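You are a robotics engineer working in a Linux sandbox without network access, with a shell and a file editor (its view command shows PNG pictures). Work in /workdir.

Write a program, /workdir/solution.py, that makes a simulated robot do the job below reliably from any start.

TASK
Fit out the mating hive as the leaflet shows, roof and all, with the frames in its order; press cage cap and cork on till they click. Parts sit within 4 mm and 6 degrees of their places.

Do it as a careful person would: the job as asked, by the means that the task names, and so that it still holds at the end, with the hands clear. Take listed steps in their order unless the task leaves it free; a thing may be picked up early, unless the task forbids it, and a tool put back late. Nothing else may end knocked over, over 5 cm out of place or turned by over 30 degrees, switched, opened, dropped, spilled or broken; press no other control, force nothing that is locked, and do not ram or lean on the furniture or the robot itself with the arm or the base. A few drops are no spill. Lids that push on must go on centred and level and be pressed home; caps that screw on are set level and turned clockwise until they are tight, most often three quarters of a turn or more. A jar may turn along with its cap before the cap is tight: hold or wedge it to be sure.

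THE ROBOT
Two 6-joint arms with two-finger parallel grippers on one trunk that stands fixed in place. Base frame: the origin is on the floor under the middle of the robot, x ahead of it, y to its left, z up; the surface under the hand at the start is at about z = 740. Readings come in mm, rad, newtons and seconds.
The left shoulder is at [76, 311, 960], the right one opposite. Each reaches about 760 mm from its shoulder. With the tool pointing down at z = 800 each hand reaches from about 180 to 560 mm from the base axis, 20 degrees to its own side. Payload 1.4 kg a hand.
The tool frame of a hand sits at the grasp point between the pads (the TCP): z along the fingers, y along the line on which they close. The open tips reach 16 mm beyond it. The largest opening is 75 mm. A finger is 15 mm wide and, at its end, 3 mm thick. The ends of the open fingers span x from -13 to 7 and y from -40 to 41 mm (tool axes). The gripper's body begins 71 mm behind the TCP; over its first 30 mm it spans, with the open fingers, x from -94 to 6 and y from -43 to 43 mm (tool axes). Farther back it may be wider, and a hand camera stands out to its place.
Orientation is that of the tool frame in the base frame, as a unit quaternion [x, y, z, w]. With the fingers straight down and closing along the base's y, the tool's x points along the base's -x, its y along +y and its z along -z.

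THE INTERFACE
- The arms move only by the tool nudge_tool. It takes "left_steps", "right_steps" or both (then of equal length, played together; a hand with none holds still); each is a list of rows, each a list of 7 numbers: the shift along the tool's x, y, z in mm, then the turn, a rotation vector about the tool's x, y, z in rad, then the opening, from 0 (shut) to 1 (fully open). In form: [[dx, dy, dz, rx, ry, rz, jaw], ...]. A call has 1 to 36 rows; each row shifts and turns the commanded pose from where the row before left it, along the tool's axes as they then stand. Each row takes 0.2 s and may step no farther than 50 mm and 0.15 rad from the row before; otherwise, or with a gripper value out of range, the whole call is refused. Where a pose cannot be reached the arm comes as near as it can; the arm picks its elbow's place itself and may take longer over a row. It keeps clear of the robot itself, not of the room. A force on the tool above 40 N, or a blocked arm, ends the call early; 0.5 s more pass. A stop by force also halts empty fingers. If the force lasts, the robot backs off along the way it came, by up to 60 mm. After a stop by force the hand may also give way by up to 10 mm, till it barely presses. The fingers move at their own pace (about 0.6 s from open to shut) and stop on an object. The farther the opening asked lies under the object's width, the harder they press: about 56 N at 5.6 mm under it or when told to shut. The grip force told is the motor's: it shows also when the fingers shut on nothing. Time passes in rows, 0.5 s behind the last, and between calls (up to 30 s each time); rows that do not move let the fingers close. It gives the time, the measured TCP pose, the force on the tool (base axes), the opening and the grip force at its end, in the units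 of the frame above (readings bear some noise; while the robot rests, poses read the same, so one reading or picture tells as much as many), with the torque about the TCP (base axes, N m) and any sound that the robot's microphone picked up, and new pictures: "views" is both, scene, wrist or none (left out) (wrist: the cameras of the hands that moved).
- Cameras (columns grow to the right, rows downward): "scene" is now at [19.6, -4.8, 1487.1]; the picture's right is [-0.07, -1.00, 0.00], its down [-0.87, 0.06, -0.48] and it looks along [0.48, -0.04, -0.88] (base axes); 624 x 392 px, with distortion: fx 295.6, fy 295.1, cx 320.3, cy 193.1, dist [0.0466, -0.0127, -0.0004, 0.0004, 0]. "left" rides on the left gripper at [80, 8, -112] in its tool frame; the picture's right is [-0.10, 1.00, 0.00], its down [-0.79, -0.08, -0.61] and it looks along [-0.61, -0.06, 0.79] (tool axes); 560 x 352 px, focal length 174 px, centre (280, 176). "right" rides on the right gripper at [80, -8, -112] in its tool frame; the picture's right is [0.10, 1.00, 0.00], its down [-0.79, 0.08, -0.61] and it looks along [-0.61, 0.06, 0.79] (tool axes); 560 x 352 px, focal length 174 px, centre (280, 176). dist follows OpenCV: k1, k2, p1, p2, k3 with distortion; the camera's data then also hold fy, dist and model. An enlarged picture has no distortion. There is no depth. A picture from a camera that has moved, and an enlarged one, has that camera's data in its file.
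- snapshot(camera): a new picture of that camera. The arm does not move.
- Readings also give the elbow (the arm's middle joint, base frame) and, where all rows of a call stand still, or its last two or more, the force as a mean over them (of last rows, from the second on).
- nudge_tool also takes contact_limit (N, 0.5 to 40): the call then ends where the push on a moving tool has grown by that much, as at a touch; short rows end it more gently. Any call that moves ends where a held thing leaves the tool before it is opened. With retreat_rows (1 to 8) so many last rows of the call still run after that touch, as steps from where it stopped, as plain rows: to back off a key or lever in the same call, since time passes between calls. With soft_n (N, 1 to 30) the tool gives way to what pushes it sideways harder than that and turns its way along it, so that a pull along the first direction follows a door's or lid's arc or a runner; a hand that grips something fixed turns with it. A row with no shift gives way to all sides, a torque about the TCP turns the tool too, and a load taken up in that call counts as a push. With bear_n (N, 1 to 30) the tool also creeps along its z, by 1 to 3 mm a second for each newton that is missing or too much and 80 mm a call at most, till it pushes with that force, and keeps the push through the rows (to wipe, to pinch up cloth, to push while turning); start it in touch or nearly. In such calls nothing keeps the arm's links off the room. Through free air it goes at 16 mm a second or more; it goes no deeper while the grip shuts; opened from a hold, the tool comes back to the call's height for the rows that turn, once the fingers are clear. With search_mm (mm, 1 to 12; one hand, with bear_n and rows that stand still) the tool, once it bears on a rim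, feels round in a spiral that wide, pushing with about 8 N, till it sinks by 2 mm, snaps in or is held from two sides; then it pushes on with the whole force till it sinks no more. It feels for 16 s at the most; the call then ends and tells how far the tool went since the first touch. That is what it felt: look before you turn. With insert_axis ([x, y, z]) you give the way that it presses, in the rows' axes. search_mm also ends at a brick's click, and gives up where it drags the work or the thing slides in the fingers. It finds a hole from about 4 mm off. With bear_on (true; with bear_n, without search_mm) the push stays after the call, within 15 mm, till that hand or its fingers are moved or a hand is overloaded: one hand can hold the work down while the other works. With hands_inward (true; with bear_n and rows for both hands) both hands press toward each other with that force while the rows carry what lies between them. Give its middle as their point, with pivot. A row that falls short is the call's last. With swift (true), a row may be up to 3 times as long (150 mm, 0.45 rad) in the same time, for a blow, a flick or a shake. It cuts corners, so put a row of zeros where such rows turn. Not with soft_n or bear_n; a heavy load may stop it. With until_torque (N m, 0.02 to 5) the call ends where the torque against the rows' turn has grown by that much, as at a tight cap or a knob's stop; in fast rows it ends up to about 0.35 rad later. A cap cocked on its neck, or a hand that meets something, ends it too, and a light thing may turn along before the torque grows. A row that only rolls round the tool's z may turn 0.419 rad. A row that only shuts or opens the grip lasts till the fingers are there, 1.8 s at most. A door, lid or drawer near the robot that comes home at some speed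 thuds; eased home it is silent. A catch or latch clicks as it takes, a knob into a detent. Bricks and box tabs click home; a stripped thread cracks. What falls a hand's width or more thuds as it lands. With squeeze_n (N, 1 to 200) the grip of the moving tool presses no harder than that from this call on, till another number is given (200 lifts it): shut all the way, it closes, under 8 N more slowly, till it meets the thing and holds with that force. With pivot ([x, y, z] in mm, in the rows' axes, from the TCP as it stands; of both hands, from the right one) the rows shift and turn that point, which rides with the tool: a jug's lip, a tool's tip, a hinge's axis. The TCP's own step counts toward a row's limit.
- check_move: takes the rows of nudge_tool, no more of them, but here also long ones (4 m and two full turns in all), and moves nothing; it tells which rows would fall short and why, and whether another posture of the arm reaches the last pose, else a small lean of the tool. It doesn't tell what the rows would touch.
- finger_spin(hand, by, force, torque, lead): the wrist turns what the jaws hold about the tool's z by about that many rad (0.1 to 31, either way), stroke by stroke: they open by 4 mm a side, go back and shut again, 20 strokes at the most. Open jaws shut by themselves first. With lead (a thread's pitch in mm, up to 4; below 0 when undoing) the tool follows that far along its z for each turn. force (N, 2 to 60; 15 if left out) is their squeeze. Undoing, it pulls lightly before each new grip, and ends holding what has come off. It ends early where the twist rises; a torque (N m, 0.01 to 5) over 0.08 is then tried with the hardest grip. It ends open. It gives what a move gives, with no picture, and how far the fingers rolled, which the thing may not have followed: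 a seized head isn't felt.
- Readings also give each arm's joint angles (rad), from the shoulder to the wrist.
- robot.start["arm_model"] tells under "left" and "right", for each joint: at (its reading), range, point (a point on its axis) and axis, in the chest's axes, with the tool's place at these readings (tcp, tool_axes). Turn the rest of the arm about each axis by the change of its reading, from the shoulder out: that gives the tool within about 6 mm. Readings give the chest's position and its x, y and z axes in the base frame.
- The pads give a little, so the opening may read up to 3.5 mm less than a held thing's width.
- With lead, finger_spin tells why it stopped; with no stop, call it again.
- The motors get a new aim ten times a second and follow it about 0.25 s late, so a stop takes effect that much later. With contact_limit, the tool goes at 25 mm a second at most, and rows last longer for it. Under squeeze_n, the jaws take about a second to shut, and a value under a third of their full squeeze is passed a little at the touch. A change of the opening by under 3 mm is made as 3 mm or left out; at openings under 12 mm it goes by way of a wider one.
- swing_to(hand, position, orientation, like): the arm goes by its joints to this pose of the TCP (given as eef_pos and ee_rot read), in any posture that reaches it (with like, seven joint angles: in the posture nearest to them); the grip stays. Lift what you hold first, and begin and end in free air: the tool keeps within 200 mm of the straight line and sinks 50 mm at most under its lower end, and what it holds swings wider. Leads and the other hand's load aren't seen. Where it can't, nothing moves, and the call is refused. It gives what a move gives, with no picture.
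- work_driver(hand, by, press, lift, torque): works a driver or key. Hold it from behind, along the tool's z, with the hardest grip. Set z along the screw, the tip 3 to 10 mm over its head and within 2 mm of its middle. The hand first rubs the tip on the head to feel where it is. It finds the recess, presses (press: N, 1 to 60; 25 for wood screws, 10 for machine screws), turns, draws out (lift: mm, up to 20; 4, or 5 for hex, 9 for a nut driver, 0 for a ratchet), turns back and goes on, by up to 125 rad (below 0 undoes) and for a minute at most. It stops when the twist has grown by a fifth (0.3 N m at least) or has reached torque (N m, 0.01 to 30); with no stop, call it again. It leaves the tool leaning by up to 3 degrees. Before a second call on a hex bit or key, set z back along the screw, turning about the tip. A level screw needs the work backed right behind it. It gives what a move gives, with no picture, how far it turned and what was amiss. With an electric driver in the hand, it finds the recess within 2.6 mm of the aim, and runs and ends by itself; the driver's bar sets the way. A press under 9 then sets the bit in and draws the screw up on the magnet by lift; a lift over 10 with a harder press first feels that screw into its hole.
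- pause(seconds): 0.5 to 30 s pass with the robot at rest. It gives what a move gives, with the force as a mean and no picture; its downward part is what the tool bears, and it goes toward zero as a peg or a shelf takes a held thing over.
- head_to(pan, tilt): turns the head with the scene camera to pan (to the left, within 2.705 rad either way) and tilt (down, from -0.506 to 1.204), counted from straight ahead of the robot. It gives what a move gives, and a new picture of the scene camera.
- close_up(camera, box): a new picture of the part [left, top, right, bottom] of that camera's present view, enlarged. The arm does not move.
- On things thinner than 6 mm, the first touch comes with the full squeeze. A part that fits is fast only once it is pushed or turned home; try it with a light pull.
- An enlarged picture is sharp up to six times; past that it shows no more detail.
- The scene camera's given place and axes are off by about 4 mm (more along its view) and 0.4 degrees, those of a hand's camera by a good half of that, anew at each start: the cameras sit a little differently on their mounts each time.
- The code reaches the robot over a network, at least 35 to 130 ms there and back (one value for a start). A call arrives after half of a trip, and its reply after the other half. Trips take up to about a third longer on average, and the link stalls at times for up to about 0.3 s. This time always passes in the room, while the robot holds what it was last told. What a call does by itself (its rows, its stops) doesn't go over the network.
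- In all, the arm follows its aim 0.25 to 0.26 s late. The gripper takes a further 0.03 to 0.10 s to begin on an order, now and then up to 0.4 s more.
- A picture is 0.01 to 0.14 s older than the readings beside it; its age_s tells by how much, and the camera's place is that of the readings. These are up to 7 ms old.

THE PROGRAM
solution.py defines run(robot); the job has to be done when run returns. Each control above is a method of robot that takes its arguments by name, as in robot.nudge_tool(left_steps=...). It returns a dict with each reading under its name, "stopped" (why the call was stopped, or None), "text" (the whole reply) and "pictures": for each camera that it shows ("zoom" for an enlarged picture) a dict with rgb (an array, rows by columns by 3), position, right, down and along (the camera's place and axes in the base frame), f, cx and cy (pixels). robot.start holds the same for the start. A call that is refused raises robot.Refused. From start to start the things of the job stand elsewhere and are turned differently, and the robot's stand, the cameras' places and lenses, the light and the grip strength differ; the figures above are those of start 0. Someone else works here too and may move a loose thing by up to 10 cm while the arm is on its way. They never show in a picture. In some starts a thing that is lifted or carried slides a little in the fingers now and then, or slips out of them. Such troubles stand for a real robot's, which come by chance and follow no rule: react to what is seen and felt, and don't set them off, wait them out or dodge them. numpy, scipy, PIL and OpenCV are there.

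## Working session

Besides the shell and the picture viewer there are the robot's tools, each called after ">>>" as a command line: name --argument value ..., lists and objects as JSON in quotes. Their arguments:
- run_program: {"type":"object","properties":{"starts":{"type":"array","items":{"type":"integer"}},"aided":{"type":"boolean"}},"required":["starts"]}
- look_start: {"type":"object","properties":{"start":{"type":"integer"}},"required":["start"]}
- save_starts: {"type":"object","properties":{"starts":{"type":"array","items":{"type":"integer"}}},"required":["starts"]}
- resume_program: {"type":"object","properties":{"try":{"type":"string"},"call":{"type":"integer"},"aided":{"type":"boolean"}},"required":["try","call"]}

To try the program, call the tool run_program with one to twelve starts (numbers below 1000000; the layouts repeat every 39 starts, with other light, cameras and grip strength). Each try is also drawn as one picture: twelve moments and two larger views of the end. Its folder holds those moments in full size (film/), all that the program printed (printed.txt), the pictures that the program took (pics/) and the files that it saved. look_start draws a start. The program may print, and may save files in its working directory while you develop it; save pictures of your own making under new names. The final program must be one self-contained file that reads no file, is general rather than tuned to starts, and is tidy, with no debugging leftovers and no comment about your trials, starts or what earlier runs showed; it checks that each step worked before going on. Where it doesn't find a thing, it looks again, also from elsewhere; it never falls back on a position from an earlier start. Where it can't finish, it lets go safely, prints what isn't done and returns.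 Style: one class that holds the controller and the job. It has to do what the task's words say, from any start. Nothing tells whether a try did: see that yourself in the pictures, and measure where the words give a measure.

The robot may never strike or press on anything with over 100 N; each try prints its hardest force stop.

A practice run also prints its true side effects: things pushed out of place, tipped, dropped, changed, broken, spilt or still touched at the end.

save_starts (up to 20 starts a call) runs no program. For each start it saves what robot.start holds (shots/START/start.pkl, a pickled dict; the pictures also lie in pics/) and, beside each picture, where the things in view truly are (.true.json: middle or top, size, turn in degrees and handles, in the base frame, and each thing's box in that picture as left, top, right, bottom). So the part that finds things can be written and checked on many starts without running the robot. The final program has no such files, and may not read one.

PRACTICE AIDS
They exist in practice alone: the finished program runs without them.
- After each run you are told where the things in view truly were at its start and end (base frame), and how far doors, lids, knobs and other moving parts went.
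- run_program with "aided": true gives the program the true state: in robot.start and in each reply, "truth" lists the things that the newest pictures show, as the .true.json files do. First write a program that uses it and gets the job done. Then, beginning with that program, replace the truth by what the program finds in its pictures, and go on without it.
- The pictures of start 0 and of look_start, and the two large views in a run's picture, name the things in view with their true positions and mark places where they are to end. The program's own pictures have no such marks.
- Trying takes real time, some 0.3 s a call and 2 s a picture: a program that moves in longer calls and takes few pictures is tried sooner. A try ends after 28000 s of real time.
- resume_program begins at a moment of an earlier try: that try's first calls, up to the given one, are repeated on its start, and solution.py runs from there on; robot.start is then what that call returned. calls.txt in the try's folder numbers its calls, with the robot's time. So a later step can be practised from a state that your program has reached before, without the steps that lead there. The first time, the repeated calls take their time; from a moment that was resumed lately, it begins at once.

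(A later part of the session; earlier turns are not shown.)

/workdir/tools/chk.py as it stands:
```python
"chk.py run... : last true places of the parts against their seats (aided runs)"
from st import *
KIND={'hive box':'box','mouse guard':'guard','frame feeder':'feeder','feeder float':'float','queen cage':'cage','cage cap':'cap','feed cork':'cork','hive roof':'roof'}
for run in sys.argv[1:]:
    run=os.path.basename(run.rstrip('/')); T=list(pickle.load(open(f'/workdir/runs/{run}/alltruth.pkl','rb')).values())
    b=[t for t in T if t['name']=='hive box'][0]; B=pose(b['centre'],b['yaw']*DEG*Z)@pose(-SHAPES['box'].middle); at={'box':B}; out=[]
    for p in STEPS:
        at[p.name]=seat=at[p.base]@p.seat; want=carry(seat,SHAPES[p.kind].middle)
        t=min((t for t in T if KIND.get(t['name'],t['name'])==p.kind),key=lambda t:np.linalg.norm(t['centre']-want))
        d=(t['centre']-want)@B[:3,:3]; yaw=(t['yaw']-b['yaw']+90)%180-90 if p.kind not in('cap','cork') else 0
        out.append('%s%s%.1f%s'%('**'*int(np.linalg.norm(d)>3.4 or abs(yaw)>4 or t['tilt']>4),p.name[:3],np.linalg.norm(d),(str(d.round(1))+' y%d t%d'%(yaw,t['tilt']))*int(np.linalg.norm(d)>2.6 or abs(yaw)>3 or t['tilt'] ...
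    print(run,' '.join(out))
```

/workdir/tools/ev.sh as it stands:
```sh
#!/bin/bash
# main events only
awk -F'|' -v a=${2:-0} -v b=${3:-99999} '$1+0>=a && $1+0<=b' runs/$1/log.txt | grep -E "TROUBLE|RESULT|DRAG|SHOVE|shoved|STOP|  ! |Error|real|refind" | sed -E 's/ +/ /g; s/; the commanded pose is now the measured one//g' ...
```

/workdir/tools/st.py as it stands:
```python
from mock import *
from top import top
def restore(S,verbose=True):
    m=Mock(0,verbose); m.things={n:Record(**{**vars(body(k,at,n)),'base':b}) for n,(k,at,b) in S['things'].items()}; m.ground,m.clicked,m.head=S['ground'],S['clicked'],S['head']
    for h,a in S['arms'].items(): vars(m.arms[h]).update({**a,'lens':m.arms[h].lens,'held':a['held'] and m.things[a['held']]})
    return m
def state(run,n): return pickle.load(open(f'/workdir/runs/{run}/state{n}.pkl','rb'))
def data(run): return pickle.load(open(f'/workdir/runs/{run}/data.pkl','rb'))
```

>>> run_program --starts '[234,235,236,237,238,239,240,241,242,243,244,245]' --aided true

```text
start 234: the program ran to its end; ended at 2163 s after 1300 calls; force stops 0; side effects: none; picture: runs/038_start234/film.png
truly, at the start (base frame, mm): hive box middle [496.0, 12.0, 807.0], turned -83.0 degrees; landing board middle [617.0, 245.0, 753.0], turned 170.0 degrees; mouse guard middle [760.0, 351.0, 745.0], turned -179.0 degrees; foundation frame middle [457.0, 357.0, 797.0], turned -97.0 degrees; brood frame middle [447.0, 278.0, 797.0], turned -97.0 degrees; brood frame middle [462.0, 397.0, 797.0], turned -97.0 degrees; honey frame middle [452.0, 317.0, 797.0], turned -97.0 degrees; frame feeder middle [321.0, 204.0, 787.0], turned 1.0 degrees; crown board middle [378.0, -388.0, 755.0], turned -86.0 degrees; queen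 cage middle [659.0, 61.0, 776.0], turned 108.0 degrees; hive roof middle [653.0, -393.0, 773.0], turned -35.0 degrees; cage cap middle [436.0, -223.0, 746.0], turned 62.0 degrees; feed cork middle [345.0, -88.0, 752.0], turned -13.0 degrees; frame rack middle [451.0, 307.0, 787.0], turned -97.0 degrees; parts block middle [600.0, 360.0, 752.0], turned -90.0 degrees
truly, at the end (base frame, mm): hive box middle [392.0, 44.0, 807.0], turned 3.0 degrees; landing board middle [397.0, -31.0, 759.0], turned 3.0 degrees; mouse guard middle [396.0, -45.0, 794.0], turned 3.0 degrees; crown board middle [392.0, 48.0, 890.0], turned 3.0 degrees; queen cage middle [366.0, 8.0, 861.0], turned 3.0 degrees; hive roof middle [393.0, 49.0, 900.0], turned 3.0 degrees; cage cap middle [366.0, 8.0, 896.0], turned 89.0 degrees; feed cork middle [463.0, 90.0, 885.0], turned -106.0 degrees; frame rack middle [451.0, 307.0, 787.0], turned -97.0 degrees
Trouble: the guard doesn't show at its place.
The hive is fitted out.

start 235: the program ran to its end; ended at 4577 s after 2867 calls; force stops 0; side effects: mh block was pushed out of place; picture: runs/038_start235/film.png
truly, at the start (base frame, mm): hive box middle [578.0, -44.0, 807.0], turned -88.0 degrees; mouse guard middle [734.0, 44.0, 745.0], turned 78.0 degrees; foundation frame middle [537.0, 336.0, 797.0], turned -89.0 degrees; brood frame middle [538.0, 256.0, 797.0], turned -89.0 degrees; brood frame middle [536.0, 376.0, 797.0], turned -89.0 degrees; honey frame middle [537.0, 296.0, 797.0], turned -89.0 degrees; frame feeder middle [539.0, 201.0, 797.0], turned -89.0 degrees; feeder float middle [434.0, -20.0, 782.0], turned 6.0 degrees; crown board middle [479.0, -369.0, 755.0], turned -89.0 degrees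; queen cage middle [796.0, 139.0, 776.0], turned 23.0 degrees; hive roof middle [708.0, -384.0, 773.0], turned -97.0 degrees; cage cap middle [380.0, 52.0, 746.0], turned 176.0 degrees; feed cork middle [442.0, -187.0, 752.0], turned -63.0 degrees; frame rack middle [538.0, 286.0, 787.0], turned -89.0 degrees
truly, at the end (base frame, mm): hive box middle [518.0, -42.0, 807.0], turned -123.0 degrees; landing board middle [455.0, -1.0, 759.0], turned -123.0 degrees; mouse guard middle [443.0, 7.0, 794.0], turned -123.0 degrees; crown board middle [516.0, -36.0, 890.0], turned -122.0 degrees; queen cage middle [499.0, 7.0, 861.0], turned -123.0 degrees; hive roof middle [662.0, -489.0, 773.0], turned -62.0 degrees; cage cap middle [499.0, 7.0, 896.0], turned -74.0 degrees; feed cork middle [510.0, -119.0, 885.0], turned -112.0 degrees; frame rack middle [538.0, 282.0, 787.0], turned -88.0 degrees; parts block middle [678.0, 299.0, 752.0], turned -128.0 degrees; leaflet middle [935.0, 26.0, 873.0], turned -92.0 degrees
Trouble: the box isn't where it was.
Trouble: the left arm doesn't reach.
Trouble: the cage is gone.
Trouble: the left arm doesn't reach.
Trouble: the right arm doesn't reach.
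Trouble: the cap doesn't click.
Trouble: the cap doesn't click.
Trouble: the cap doesn't click.
Trouble: the left arm doesn't reach.
Trouble: the left arm doesn't reach.
Trouble: the left arm doesn't reach.
Trouble: the left arm doesn't reach.
Trouble: the left arm doesn't reach.
Trouble: the left arm doesn't reach.
Not fitted: cap, roof.

start 236: the program ran to its end; ended at 2090 s after 1277 calls; force stops 0; side effects: none; picture: runs/038_start236/film.png
truly, at the start (base frame, mm): hive box middle [469.0, -38.0, 807.0], turned -89.0 degrees; landing board middle [561.0, 196.0, 753.0], turned -91.0 degrees; foundation frame middle [375.0, 308.0, 797.0], turned -95.0 degrees; brood frame middle [368.0, 228.0, 797.0], turned -95.0 degrees; brood frame middle [378.0, 348.0, 797.0], turned -95.0 degrees; honey frame middle [371.0, 268.0, 797.0], turned -95.0 degrees; frame feeder middle [363.0, 173.0, 797.0], turned -95.0 degrees; feeder float middle [319.0, 37.0, 782.0], turned 6.0 degrees; crown board middle [380.0, -362.0, 755.0], turned -91.0 degrees; queen cage middle [749.0, 131.0, 776.0], turned 101.0 degrees; hive roof middle [619.0, -341.0, 773.0], turned 93.0 degrees; feed cork middle [329.0, -109.0, 752.0], turned -165.0 degrees; frame rack middle [370.0, 258.0, 787.0], turned -95.0 degrees; parts block middle [600.0, 310.0, 752.0], turned -90.0 degrees
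truly, at the end (base frame, mm): hive box middle [424.0, -83.0, 807.0], turned -139.0 degrees; landing board middle [375.0, -26.0, 759.0], turned -139.0 degrees; mouse guard middle [366.0, -15.0, 794.0], turned -139.0 degrees; brood frame middle [434.0, -80.0, 824.0], turned -139.0 degrees; frame feeder middle [372.0, -135.0, 824.0], turned -140.0 degrees; crown board middle [425.0, -86.0, 890.0], turned -139.0 degrees; queen cage middle [420.0, -39.0, 861.0], turned 40.0 degrees; hive roof middle [426.0, -86.0, 900.0], turned -140.0 degrees; feed cork middle [393.0, -163.0, 885.0], turned -44.0 degrees
Trouble: the cap isn't between the fingers.
Trouble: the guard isn't where it was.
Trouble: the guard isn't where it was.
The hive is fitted out.

start 237: the program ran to its end; ended at 1363 s after 937 calls; force stops 0; side effects: none; picture: runs/038_start237/film.png
truly, at the start (base frame, mm): hive box middle [470.0, -21.0, 807.0], turned -21.0 degrees; landing board middle [550.0, 191.0, 753.0], turned 42.0 degrees; mouse guard middle [459.0, 441.0, 745.0], turned -176.0 degrees; foundation frame middle [290.0, 347.0, 797.0], turned -88.0 degrees; brood frame middle [292.0, 267.0, 797.0], turned -88.0 degrees; brood frame middle [289.0, 387.0, 797.0], turned -88.0 degrees; honey frame middle [291.0, 307.0, 797.0], turned -88.0 degrees; frame feeder middle [430.0, 514.0, 787.0], turned -85.0 degrees; feeder float middle [240.0, 89.0, 782.0], turned 17.0 degrees; crown board middle [302.0, -318.0, 755.0], turned -93.0 degrees; queen cage middle [648.0, 346.0, 776.0], turned 92.0 degrees; hive roof middle [506.0, -317.0, 773.0], turned -93.0 degrees; cage cap middle [261.0, -38.0, 746.0], turned 111.0 degrees; feed cork middle [254.0, -89.0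, 752.0], turned -164.0 degrees; frame rack middle [292.0, 297.0, 787.0], turned -88.0 degrees; parts block middle [500.0, 360.0, 752.0], turned -90.0 degrees
truly, at the end (base frame, mm): hive box middle [351.0, 25.0, 807.0], turned 3.0 degrees; landing board middle [355.0, -50.0, 759.0], turned 3.0 degrees; mouse guard middle [356.0, -64.0, 794.0], turned 3.0 degrees; brood frame middle [305.0, 26.0, 824.0], turned -177.0 degrees; crown board middle [349.0, 30.0, 890.0], turned 3.0 degrees; queen cage middle [324.0, -8.0, 861.0], turned 4.0 degrees; hive roof middle [350.0, 31.0, 900.0], turned 3.0 degrees; frame rack middle [292.0, 297.0, 787.0], turned -88.0 degrees
Trouble: the left arm was stopped in row 5 (left hand): the held thing left the tool; the commanded pose is now the measured one.
Trouble: the cork isn't where it was.
The hive is fitted out.

start 238: the program ran to its end; ended at 1782 s after 1146 calls; force stops 0; side effects: none; picture: runs/038_start238/film.png
truly, at the start (base frame, mm): hive box middle [609.0, -92.0, 807.0], turned 59.0 degrees; landing board middle [694.0, 152.0, 753.0], turned -119.0 degrees; mouse guard middle [770.0, 388.0, 745.0], turned 135.0 degrees; foundation frame middle [437.0, 326.0, 797.0], turned -87.0 degrees; brood frame middle [441.0, 246.0, 797.0], turned -87.0 degrees; brood frame middle [435.0, 366.0, 797.0], turned -87.0 degrees; honey frame middle [439.0, 286.0, 797.0], turned -87.0 degrees; frame feeder middle [393.0, 58.0, 787.0], turned -166.0 degrees; feeder float middle [564.0, 154.0, 782.0], turned 167.0 degrees; crown board middle [437.0, -410.0, 755.0], turned -96.0 degrees; queen cage middle [626.0, 450.0, 776.0], turned 6.0 degrees; hive roof middle [709.0, -425.0,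 773.0], turned 17.0 degrees; cage cap middle [409.0, -150.0, 746.0], turned -90.0 degrees; feed cork middle [407.0, -84.0, 752.0], turned -44.0 degrees; frame rack middle [440.0, 276.0, 787.0], turned -87.0 degrees
truly, at the end (base frame, mm): hive box middle [458.0, -46.0, 807.0], turned -134.0 degrees; landing board middle [404.0, 7.0, 759.0], turned -134.0 degrees; mouse guard middle [392.0, 15.0, 794.0], turned -134.0 degrees; brood frame middle [468.0, -43.0, 824.0], turned -134.0 degrees; frame feeder middle [408.0, -102.0, 824.0], turned -134.0 degrees; crown board middle [461.0, -49.0, 890.0], turned -134.0 degrees; queen cage middle [452.0, -1.0, 861.0], turned 46.0 degrees; hive roof middle [461.0, -47.0, 900.0], turned 46.0 degrees; feed cork middle [437.0, -129.0, 885.0], turned 171.0 degrees
Trouble: the left arm doesn't reach.
Trouble: the left arm was stopped in row 2 (left hand): the held thing left the tool; the commanded pose is now the measured one.
Trouble: the right arm doesn't reach.
Trouble: the cork isn't where it was.
The hive is fitted out.

start 239: the program ran to its end; ended at 1779 s after 1213 calls; force stops 0; side effects: none; picture: runs/038_start239/film.png
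truly, at the start (base frame, mm): hive box middle [577.0, -67.0, 807.0], turned 95.0 degrees; landing board middle [680.0, 192.0, 753.0], turned 66.0 degrees; mouse guard middle [541.0, 258.0, 745.0], turned 106.0 degrees; foundation frame middle [408.0, 303.0, 797.0], turned -87.0 degrees; brood frame middle [412.0, 223.0, 797.0], turned -87.0 degrees; brood frame middle [406.0, 343.0, 797.0], turned -87.0 degrees; honey frame middle [410.0, 263.0, 797.0], turned -87.0 degrees; frame feeder middle [403.0, -87.0, 787.0], turned 178.0 degrees; feeder float middle [338.0, 42.0, 782.0], turned 4.0 degrees; crown board middle [450.0, -450.0, 755.0], turned -66.0 degrees; queen cage middle [575.0, 355.0, 776.0], turned 96.0 degrees; hive roof middle [701.0, -433.0, 773.0], turned -98.0 degrees; cage cap middle [506.0, -274.0, 746.0], turned 159.0 degrees; feed cork middle [332.0, -210.0, 752.0], turned 82.0 degrees; frame rack middle [410.0, 253.0, 787.0], turned -87.0 degrees
truly, at the end (base frame, mm): hive box middle [408.0, -105.0, 807.0], turned -142.0 degrees; landing board middle [362.0, -45.0, 759.0], turned -142.0 degrees; mouse guard middle [354.0, -34.0, 794.0], turned -142.0 degrees; brood frame middle [418.0, -103.0, 824.0], turned -142.0 degrees; crown board middle [411.0, -108.0, 890.0], turned -143.0 degrees; queen cage middle [411.0, -61.0, 861.0], turned 37.0 degrees; hive roof middle [412.0, -108.0, 900.0], turned 38.0 degrees
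Trouble: the right arm doesn't reach.
The hive is fitted out.

start 240: the program ran to its end; ended at 2671 s after 1775 calls; force stops 0; side effects: none; picture: runs/038_start240/film.png
truly, at the start (base frame, mm): hive box middle [528.0, -114.0, 807.0], turned -92.0 degrees; landing board middle [691.0, 130.0, 753.0], turned 179.0 degrees; mouse guard middle [739.0, 1.0, 745.0], turned -24.0 degrees; foundation frame middle [506.0, 247.0, 797.0], turned -97.0 degrees; brood frame middle [497.0, 168.0, 797.0], turned -97.0 degrees; brood frame middle [511.0, 287.0, 797.0], turned -97.0 degrees; honey frame middle [501.0, 208.0, 797.0], turned -97.0 degrees; frame feeder middle [490.0, 113.0, 797.0], turned -97.0 degrees; feeder float middle [367.0, -66.0, 782.0], turned 10.0 degrees; crown board middle [436.0, -484.0, 755.0], turned -93.0 degrees; queen cage middle [364.0, 136.0, 776.0], turned 154.0 degrees; hive roof middle [655.0, -423.0, 773.0], turned -85.0 degrees; feed cork middle [469.0, -290.0, 752.0], turned -133.0 degrees; frame rack middle [500.0, 198.0, 787.0], turned -97.0 degrees
truly, at the end (base frame, mm): hive box middle [480.0, -153.0, 807.0], turned -127.0 degrees; landing board middle [419.0, -108.0, 759.0], turned -127.0 degrees; mouse guard middle [408.0, -99.0, 794.0], turned -127.0 degrees; foundation frame middle [532.0, -92.0, 824.0], turned -127.0 degrees; brood frame middle [511.0, -119.0, 824.0], turned -127.0 degrees; brood frame middle [490.0, -148.0, 824.0], turned -127.0 degrees; honey frame middle [468.0, -176.0, 824.0], turned -127.0 degrees; frame feeder middle [440.0, -216.0, 824.0], turned -127.0 degrees; crown board middle [482.0, -157.0, 890.0], turned -127.0 degrees; hive roof middle [484.0, -157.0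, 900.0], turned 53.0 degrees; feed cork middle [468.0, -239.0, 885.0], turned -157.0 degrees
Trouble: the landing board is gone.
Trouble: the right arm doesn't reach.
The hive is fitted out.

start 241: the program ran to its end; ended at 1922 s after 1176 calls; force stops 0; side effects: none; picture: runs/038_start241/film.png
truly, at the start (base frame, mm): hive box middle [550.0, -111.0, 807.0], turned -16.0 degrees; landing board middle [669.0, 138.0, 753.0], turned -76.0 degrees; mouse guard middle [785.0, 297.0, 745.0], turned 144.0 degrees; foundation frame middle [442.0, 246.0, 797.0], turned -83.0 degrees; brood frame middle [452.0, 167.0, 797.0], turned -83.0 degrees; brood frame middle [437.0, 286.0, 797.0], turned -83.0 degrees; honey frame middle [447.0, 206.0, 797.0], turned -83.0 degrees; frame feeder middle [458.0, 112.0, 797.0], turned -83.0 degrees; feeder float middle [373.0, -12.0, 782.0], turned -3.0 degrees; crown board middle [387.0, -471.0, 755.0], turned -83.0 degrees; queen cage middle [657.0, 343.0, 776.0], turned -131.0 degrees; hive roof middle [608.0, -424.0, 773.0], turned -92.0 degrees; feed cork middle [319.0, -197.0, 752.0], turned -21.0 degrees; frame rack middle [448.0, 196.0, 787.0], turned -83.0 degrees; parts block middle [600.0, 260.0, 752.0], turned -90.0 degrees
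truly, at the end (base frame, mm): hive box middle [447.0, -91.0, 807.0], turned -136.0 degrees; landing board middle [394.0, -36.0, 759.0], turned -136.0 degrees; mouse guard middle [384.0, -28.0, 794.0], turned -136.0 degrees; brood frame middle [456.0, -87.0, 824.0], turned -136.0 degrees; crown board middle [448.0, -95.0, 890.0], turned -136.0 degrees; queen cage middle [441.0, -48.0, 861.0], turned -136.0 degrees; hive roof middle [449.0, -94.0, 900.0], turned 44.0 degrees
Trouble: the honey frame doesn't go in.
Trouble: the honey frame is gone.
Trouble: the roof isn't where it was.
The hive is fitted out.

start 242: the program ran to its end; ended at 1916 s after 1247 calls; force stops 0; side effects: none; picture: runs/038_start242/film.png
truly, at the start (base frame, mm): hive box middle [501.0, -165.0, 807.0], turned -83.0 degrees; landing board middle [674.0, -7.0, 753.0], turned -3.0 degrees; mouse guard middle [689.0, 296.0, 745.0], turned -48.0 degrees; foundation frame middle [436.0, 201.0, 797.0], turned -86.0 degrees; brood frame middle [442.0, 121.0, 797.0], turned -86.0 degrees; brood frame middle [433.0, 241.0, 797.0], turned -86.0 degrees; honey frame middle [439.0, 161.0, 797.0], turned -86.0 degrees; frame feeder middle [348.0, -109.0, 787.0], turned -8.0 degrees; feeder float middle [645.0, -132.0, 782.0], turned 168.0 degrees; crown board middle [429.0, -467.0, 755.0], turned -93.0 degrees; queen cage middle [506.0, 370.0, 776.0], turned 101.0 degrees; hive roof middle [624.0, -458.0, 773.0], turned -89.0 degrees; cage cap middle [349.0, -294.0, 746.0], turned -82.0 degrees; feed cork middle [318.0, -220.0, 752.0], turned -95.0 degrees; frame rack middle [440.0, 151.0, 787.0], turned -86.0 degrees; parts block middle [600.0, 210.0, 752.0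], turned -90.0 degrees
truly, at the end (base frame, mm): hive box middle [491.0, -170.0, 807.0], turned -120.0 degrees; landing board middle [425.0, -133.0, 759.0], turned -120.0 degrees; mouse guard middle [414.0, -125.0, 794.0], turned -120.0 degrees; brood frame middle [499.0, -163.0, 824.0], turned -120.0 degrees; crown board middle [494.0, -172.0, 890.0], turned -120.0 degrees; queen cage middle [475.0, -130.0, 861.0], turned 60.0 degrees; hive roof middle [496.0, -173.0, 900.0], turned 60.0 degrees
Trouble: the cage is gone.
The hive is fitted out.

start 243: the program ran to its end; ended at 1414 s after 998 calls; force stops 0; side effects: none; picture: runs/038_start243/film.png
truly, at the start (base frame, mm): hive box middle [409.0, 9.0, 807.0], turned -100.0 degrees; landing board middle [477.0, 230.0, 753.0], turned 93.0 degrees; mouse guard middle [516.0, 478.0, 760.0], turned -114.0 degrees; foundation frame middle [305.0, 433.0, 797.0], turned -86.0 degrees; brood frame middle [311.0, 353.0, 797.0], turned -86.0 degrees; brood frame middle [303.0, 473.0, 797.0], turned -86.0 degrees; honey frame middle [308.0, 393.0, 797.0], turned -86.0 degrees; frame feeder middle [315.0, 299.0, 797.0], turned -86.0 degrees; feeder float middle [236.0, 149.0, 782.0], turned 128.0 degrees; crown board middle [304.0, -292.0, 755.0], turned -88.0 degrees; queen cage middle [589.0, 183.0, 776.0], turned 51.0 degrees; hive roof middle [555.0, -331.0, 773.0], turned -7.0 degrees; cage cap middle [605.0, -154.0, 746.0], turned 107.0 degrees; feed cork middle [236.0, -18.0, 752.0], turned -166.0 degrees; frame rack middle [309.0, 383.0, 787.0], turned -86.0 degrees; parts block middle [461.0, 443.0, 752.0], turned -88.0 degrees
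truly, at the end (base frame, mm): hive box middle [388.0, -41.0, 807.0], turned -165.0 degrees; landing board middle [369.0, 32.0, 759.0], turned -165.0 degrees; mouse guard middle [364.0, 45.0, 794.0], turned -165.0 degrees; brood frame middle [399.0, -44.0, 824.0], turned -165.0 degrees; frame feeder middle [317.0, -64.0, 824.0], turned 15.0 degrees; crown board middle [388.0, -47.0, 890.0], turned -165.0 degrees; queen cage middle [406.0, -3.0, 861.0], turned 15.0 degrees; hive roof middle [389.0, -46.0, 900.0], turned 15.0 degrees; frame rack middle [309.0, 383.0, 787.0], turned -86.0 degrees; parts block middle [460.0, 443.0, 752.0], turned -88.0 degrees
The hive is fitted out.

start 244: the program ran to its end; ended at 1696 s after 1143 calls; force stops 0; side effects: none; picture: runs/038_start244/film.png
truly, at the start (base frame, mm): hive box middle [383.0, -87.0, 807.0], turned -94.0 degrees; landing board middle [566.0, -30.0, 753.0], turned -21.0 degrees; mouse guard middle [428.0, 351.0, 745.0], turned 104.0 degrees; foundation frame middle [278.0, 236.0, 797.0], turned -85.0 degrees; brood frame middle [284.0, 156.0, 797.0], turned -85.0 degrees; brood frame middle [275.0, 276.0, 797.0], turned -85.0 degrees; honey frame middle [281.0, 196.0, 797.0], turned -85.0 degrees; frame feeder middle [289.0, 101.0, 797.0], turned -85.0 degrees; feeder float middle [224.0, -114.0, 782.0], turned 21.0 degrees; crown board middle [301.0, -442.0, 755.0], turned -75.0 degrees; queen cage middle [269.0, 356.0, 776.0], turned -85.0 degrees; hive roof middle [583.0, -481.0, 773.0], turned -148.0 degrees; feed cork middle [256.0, -261.0, 752.0], turned 176.0 degrees; frame rack middle [282.0, 186.0, 787.0], turned -85.0 degrees; parts block middle [500.0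, 260.0, 752.0], turned -90.0 degrees
truly, at the end (base frame, mm): hive box middle [470.0, -143.0, 807.0], turned -131.0 degrees; landing board middle [412.0, -94.0, 759.0], turned -131.0 degrees; mouse guard middle [402.0, -85.0, 794.0], turned -131.0 degrees; brood frame middle [480.0, -138.0, 824.0], turned -131.0 degrees; crown board middle [473.0, -146.0, 890.0], turned -131.0 degrees; queen cage middle [462.0, -101.0, 861.0], turned -130.0 degrees; hive roof middle [473.0, -145.0, 900.0], turned -131.0 degrees; frame rack middle [282.0, 186.0, 787.0], turned -85.0 degrees
Trouble: the cap isn't where it was.
The hive is fitted out.

start 245: the program ran to its end; ended at 2503 s after 1571 calls; force stops 0; side effects: none; picture: runs/038_start245/film.png
truly, at the start (base frame, mm): hive box middle [393.0, -4.0, 807.0], turned -87.0 degrees; landing board middle [559.0, -82.0, 753.0], turned -85.0 degrees; mouse guard middle [567.0, 98.0, 745.0], turned -167.0 degrees; foundation frame middle [335.0, 357.0, 797.0], turned -97.0 degrees; brood frame middle [325.0, 277.0, 797.0], turned -97.0 degrees; brood frame middle [340.0, 396.0, 797.0], turned -97.0 degrees; honey frame middle [330.0, 317.0, 797.0], turned -97.0 degrees; frame feeder middle [319.0, 222.0, 797.0], turned -97.0 degrees; feeder float middle [238.0, 76.0, 782.0], turned -162.0 degrees; crown board middle [273.0, -326.0, 755.0], turned -91.0 degrees; queen cage middle [197.0, 303.0, 776.0], turned -66.0 degrees; hive roof middle [498.0, -320.0, 773.0], turned -83.0 degrees; cage cap middle [235.0, -97.0, 746.0], turned -130.0 degrees; feed cork middle [221.0, -163.0, 752.0], turned -92.0 degrees; frame rack middle [329.0, 307.0, 787.0], turned -97.0 degrees; parts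 block middle [500.0, 360.0, 752.0], turned -90.0 degrees
truly, at the end (base frame, mm): hive box middle [460.0, -164.0, 807.0], turned -120.0 degrees; landing board middle [395.0, -125.0, 759.0], turned -120.0 degrees; mouse guard middle [383.0, -119.0, 794.0], turned -120.0 degrees; crown board middle [464.0, -166.0, 890.0], turned -120.0 degrees; hive roof middle [462.0, -166.0, 900.0], turned 60.0 degrees; frame rack middle [336.0, 305.0, 787.0], turned -101.0 degrees
Trouble: the box isn't where it was.
Trouble: the crown board isn't where it was.
The hive is fitted out.
```

```bash
cd /workdir; cd tools; python3 chk.py ../runs/038*; cd ..; W=150 tools/ev.sh 038_start235
```

```text
038_start234 lan1.5 gua0.9 fou0.9 bro0.5 sec1.5 hon1.5 fee1.7 flo2.4 cro0.7 cag1.1 cor1.0 cap1.2 roo1.4
038_start235 lan1.1 gua0.6 fou2.4 bro1.3 sec1.2 hon1.1 fee1.6 flo1.8 **cro10.2[-3.9 -9.4  0.5] y1 t0 **cag9.6[-2.9 -9.1  0. ] y0 t0 **cor9.0[-5.1 -7.5  0.5] y0 t0 **cap9.6[-2.9 -9.1  0.5] y0 t0 **roo483.0[ 296.5  359.7 -126.5] y61 t0
038_start236 lan1.2 gua1.0 fou0.7 bro1.8 sec0.5 hon0.5 fee1.2 flo3.0[-2.9 -0.2  0.5] y-1 t0 cro2.1 cag3.0[ 2.  -2.3  0. ] y-1 t0 cor3.3[ 1.9 -2.7  0.5] y0 t0 cap3.1[ 2.  -2.3  0.5] y0 t0 roo1.1
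038_start237 lan1.2 gua0.7 fou0.9 bro1.2 sec1.8 hon1.2 fee1.5 flo1.7 cro1.9 cag2.2 cor1.8 cap2.2 roo1.8
038_start238 lan0.9 gua2.1 fou3.2[-3.2 -0.2  0.5] y0 t0 bro1.6 sec0.8 hon2.3 fee1.8 flo2.9[-2.7 -0.8  0.5] y1 t0 cro0.6 cag2.1 cor0.6 cap2.2 roo2.2
038_start239 lan1.0 gua1.3 fou1.4 bro1.2 sec0.5 hon1.1 fee0.6 flo1.4 cro0.8 cag1.8 cor1.6 cap1.9 roo1.4
038_start240 lan0.9 gua0.8 fou0.6 bro0.5 sec1.0 hon0.7 fee1.6 flo0.5 cro2.1 cag2.0 cor2.0 cap2.1 roo1.4
038_start241 lan0.2 gua1.7 fou0.7 bro1.6 sec1.2 hon1.1 fee2.0 flo2.9[-2.9  0.3  0.5] y0 t0 cro2.3 cag2.8[ 2.2 -1.6  0. ] y0 t0 cor2.6[ 2.4 -1.1  0.5] y0 t0 cap2.8[ 2.2 -1.6  0.5] y0 t0 roo1.3
038_start242 lan1.1 gua0.7 fou1.1 bro1.0 sec1.4 hon1.3 fee1.9 flo1.8 cro1.1 cag1.2 cor0.8 cap1.3 roo1.4
038_start243 lan1.0 gua1.1 fou0.7 bro0.9 sec1.4 hon1.4 fee0.9 flo1.7 cro2.1 cag1.6 cor1.8 cap1.6 roo0.8
038_start244 lan1.1 gua1.0 fou2.1 bro1.6 sec1.2 hon1.2 fee0.9 flo0.9 cro0.6 cag1.4 cor0.6 cap1.1 roo1.1
038_start245 lan1.4 gua0.7 fou0.9 bro0.6 sec1.9 hon1.1 fee1.1 flo0.7 cro0.6 cag1.9 cor0.7 cap2.0 roo2.0
27|115 DRAG box [-20 40 0 0 0 12]
44|172 SHOVE roof right rake [-45 24 0] [5]
48|207 refind box 0.44 [-9 -52 0 0 0 1] err[-0.9 -5.7 0.5]
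48|207 TROUBLE the box isn't where it was
60|223 DRAG box [0 20 0 0 0 -24]
76|270 SHOVE roof right rake [-46 13 0] [10]
123|349 shoved [-46 4 0] [7]
123|349 SHOVE roof right [5 -2 0] [1]
138|388 refind roof 0.47 [0 0 0 0 0 0] err[-0.9 -4.5 0]
138|388 shoved [4 0 0] [0]
138|388 SHOVE roof right rake [-8 -53 0] [-1]
181|470 shoved [-7 -41 0] [0]
181|470 SHOVE landing board right rake [-10 -20 0] [-13]
223|543 shoved [5 -8 0] [-5]
223|543 DRAG box [0 -40 0 0 0 -12]
241|588 STOP float [470 500 740]
270|655 DRAG box [-40 20 0 0 0 -12]
292|713 SHOVE landing board right rake [-76 -31 0] [-37]
292|713 STOP float [430 120 740]
320|767 shoved [0 -1 0] [0]
320|767 SHOVE landing board right rake [-76 -30 0] [-37]
375|859 shoved [-30 -26 0] [-14]
375|859 SHOVE landing board right rake [-50 -81 0] [-40]
427|936 shoved [-57 -77 0] [-32]
427|936 DRAG rack [-20 20 0 0 0 0]
432|977 refind rack 0.21 [0 0 0 0 0 0] err[-1.3 1.7 0]
446|998 STOP cork [490 -540 740]
479|1072 DRAG box [-20 -40 0 0 0 12]
499|1128 STOP feeder [690 460 740]
525|1195 SHOVE guard left rake [-73 48 0] [-55]
590|1286 shoved [-52 42 0] [-42]
590|1286 DRAG rack [20 20 0 0 0 0]
607|1334 refind rack 0.28 [0 0 0 0 0 0] err[0 0.2 0]
607|1334 SHOVE guard left [24 22 0] [-25]
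622|1366 shoved [24 16 0] [-20]
622|1366 SHOVE guard left [14 98 0] [-12]
639|1398 TROUBLE the left arm doesn't reach
651|1410 refind guard 0.57 [0 0 0 0 0 0] err[-5.9 -3.7 1.2] tilt 60/60
651|1410 STOP guard [665 567 744]
681|1465 refind guard 0.47 [0 0 0 0 0 0] err[-0.4 3.4 1.3] tilt 60/60
681|1465 SHOVE cage left rake [-12 -3 0] [0]
701|1505 refind cage 0.14 [0 0 0 0 0 0] err[-6.8 -26.3 28.5] tilt 86/0
701|1505 TROUBLE the cage is gone
727|1550 SHOVE cage left rake [-19 31 0] [-25]
768|1633 shoved [-14 29 0] [-25]
768|1633 SHOVE cage left rake [-2 8 0] [-7]
811|1700 shoved [3 9 0] [-6]
811|1700 SHOVE cage left rake [-10 -17 0] [10]
843|1755 refind cage 0.51 [0 0 0 0 0 0] err[0.4 -4.5 -0.1] tilt 86/87
855|1775 shoved [-6 -12 0] [1]
855|1775 SHOVE cage left rake [-40 29 0] [-13]
901|1847 shoved [-40 30 0] [-28]
901|1847 SHOVE cage left rake [-67 -56 0] [33]
939|1906 refind cage 0.45 [26 -6 0 0 0 1] err[9 -4.1 -0.4] tilt 86/87
954|1930 shoved [-18 -47 0] [27]
954|1930 SHOVE cage left rake [-52 -58 0] [-31]
989|1988 refind cage 0.53 [-39 11 0 0 0 17] err[-1.2 -2.2 -0.5] tilt 86/87
1004|2013 shoved [-71 -23 0] [-7]
1004|2013 SHOVE cage left [8 9 1] [-2]
1016|2044 shoved [7 11 0] [1]
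1016|2044 SHOVE cage left [32 4 1] [0]
1032|2082 refind cage 0.34 [0 0 0 0 0 0] err[-0.7 -4.9 -0.5] tilt 86/87
1032|2082 shoved [1 7 0] [-9]
1032|2082 SHOVE cage left rake [0 -10 1] [5]
1075|2154 shoved [5 -6 0] [11]
1075|2154 DRAG box [0 60 0 0 0 -12]
1097|2192 DRAG rack [0 -40 0 0 0 0]
1116|2228 STOP cap [510 480 740]
1145|2277 SHOVE landing board right rake [-50 -24 0] [-53]
1197|2356 shoved [-42 -10 0] [-17]
1197|2356 STOP crown board [450 -340 740]
1223|2413 STOP crown board [450 -340 740]
1230|2432 refind crown board 0.50 [0 0 0 0 0 0] err[-0.2 -3.8 0]
1257|2473 STOP crown board [450 -340 740]
1265|2496 refind crown board 0.46 [0 0 0 0 0 0] err[-1 -3.6 0]
1286|2531 STOP crown board [450 -340 740]
1317|2587 SHOVE landing board right rake [6 -32 0] [-37]
1367|2670 shoved [5 -31 0] [-24]
1367|2670 SHOVE landing board right rake [-19 8 0] [-11]
1415|2744 shoved [-34 9 0] [-4]
1415|2744 SHOVE roof right [36 -7 0] [19]
1434|2773 shoved [25 -2 0] [9]
1434|2773 SHOVE roof right [-4 -36 0] [14]
1451|2798 shoved [2 -38 0] [10]
1542|2920 RESULT landing board True [0.6 -0.8 0] [0 0 0.3]
1542|2920 SHOVE guard left [26 -8 0] [-13]
1557|2948 refind guard 0.40 [0 0 0 0 0 0] err[-0.2 -1.4 1.3] tilt 60/60
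1557|2948 shoved [-2 -11 0] [10]
1557|2948 SHOVE guard left [17 17 0] [-19]
1573|2975 shoved [17 16 0] [-18]
1573|2975 STOP guard [441 520 744]
1683|3117 RESULT guard True [0.4 -0.6 0] [0 0 0.3]
1744|3182 RESULT foundation frame True [0 1.7 0] [0 0 -0.1]
1799|3244 RESULT brood frame True [0 -0.4 0] [0 0 -0.4]
1847|3297 RESULT second brood frame True [-1.1 -0.9 0] [0 0 -0.4]
1912|3368 RESULT honey frame True [-0.4 1.9 0] [0 0 -0.5]
1965|3429 RESULT feeder True [-0.1 1.3 0] [0 0 0]
1965|3429 SHOVE roof right rake [-21 -66 0] [1]
2014|3507 shoved [-20 -27 0] [10]
2014|3507 SHOVE cage left rake [-31 -77 1] [-22]
2066|3591 shoved [-29 -73 0] [-10]
2066|3591 SHOVE cage left rake [-11 22 1] [18]
2110|3658 shoved [-15 23 0] [1]
2190|3748 RESULT float False [-1.8 -2.6 0] [0 0 0]
2228|3789 RESULT float True [-1.6 -0.2 0] [0 0 0.1]
2230|3795 RESULT foundation frame True [0.1 1.6 0] [0 0 -0.3]
2231|3795 RESULT brood frame True [-0.1 -0.6 0] [0 0 -0.6]
2232|3795 RESULT second brood frame True [-1.2 -0.8 0] [0 0 -0.6]
2233|3795 RESULT honey frame True [-0.2 1.4 0] [0 0 -0.7]
2234|3795 RESULT feeder True [0.5 -0.6 0] [0 0 -0.4]
2278|3846 RESULT crown board True [0.2 1 0] [0 0 0]
2280|3853 RESULT crown board True [0.3 0.9 0] [0 0 0.2]
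2280|3853 DRAG rack [-20 20 0 0 0 0]
2298|3897 STOP cage [428 508 746]
2330|3947 STOP cage [470 500 740]
2404|4046 RESULT cage True [-0.6 0.1 0] [0 0 -0.4]
2404|4046 DRAG rack [20 -20 0 0 0 0]
2458|4118 ! nudge_tool None ['heard: snap']
2463|4122 RESULT cork True [0 0 0] [0 0 0]
2565|4239 ! nudge_tool None ['heard: snap']
2566|4240 TROUBLE the left arm doesn't reach
2578|4250 refind box 0.52 [0 0 0 0 0 0] err[-1.7 -3.9 0.5]
2579|4250 RESULT cage True [0 0.9 0] [0 0 0.2]
2621|4300 TROUBLE the right arm doesn't reach
2633|4311 refind box 0.49 [0 0 0 0 0 0] err[-1.6 -3.9 0.5]
2634|4311 RESULT cage True [-0.7 0.7 0] [0 0 0.7]
2699|4388 ! nudge_tool stopped in row 3 (left hand): the arm was blocked (hand on something outside) ['stopped in row 3 (left hand): the arm was block
2702|4392 TROUBLE the cap doesn't click
2714|4402 refind box 0.49 [0 0 0 0 0 0] err[-1.6 -3.9 0.5]
2715|4402 RESULT cage True [-1 0.8 0] [0 0 -0.4]
2781|4480 TROUBLE the cap doesn't click
2793|4491 refind box 0.52 [0 0 0 0 0 0] err[-1.7 -3.8 0.5]
2794|4491 RESULT cage True [-0.4 0.5 0] [0 0 -0.4]
2849|4560 TROUBLE the cap doesn't click
2867|4577 real 6686 cpu 1375
```

```bash
cd /workdir; ls; ls src; wc -l src/*; grep -n "clicked" src/*.py
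```

```text
build.py
dev
pics
runs
shots
solution.py
src
start0
tools
view
10_geometry.py
20_arm.py
30_shapes.py
35_steps.py
40_fit.py
50_find.py
60_plan.py
62_slide.py
68_control.py
70_robot.py
72_look.py
73_survey.py
75_handle.py
77_slide.py
78_job.py
79_run.py
    97 src/10_geometry.py
    91 src/20_arm.py
   195 src/30_shapes.py
    67 src/35_steps.py
   269 src/40_fit.py
   342 src/50_find.py
   341 src/60_plan.py
   351 src/62_slide.py
   151 src/68_control.py
   196 src/70_robot.py
   184 src/72_look.py
   124 src/73_survey.py
   186 src/75_handle.py
    69 src/77_slide.py
   313 src/78_job.py
    84 src/79_run.py
  3060 total
src/68_control.py:125:def clicked(heard):
src/70_robot.py:36:        self.clicked = set()
src/70_robot.py:69:            self.clicked.discard(rider.name)
src/75_handle.py:89:            if till_click and (clicked(self.heard) or arm.held and height - tool_of(arm)[2, 3] > 6):
src/75_handle.py:98:        """Presses on the top of a part that hasn't clicked yet, with the shut fingers."""
src/75_handle.py:99:        if not clicked(self.heard):
src/75_handle.py:114:        if not clicked(self.heard):
src/75_handle.py:116:        self.clicked.add(part.name)
src/78_job.py:277:            level, placed, shift = part.name in self.clicked, np.linalg.norm(shift) < 12, 0 * shift
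src/78_job.py:299:            if (shown > 0.25 or again and part.name in self.clicked) and self.sits_right(part):
```

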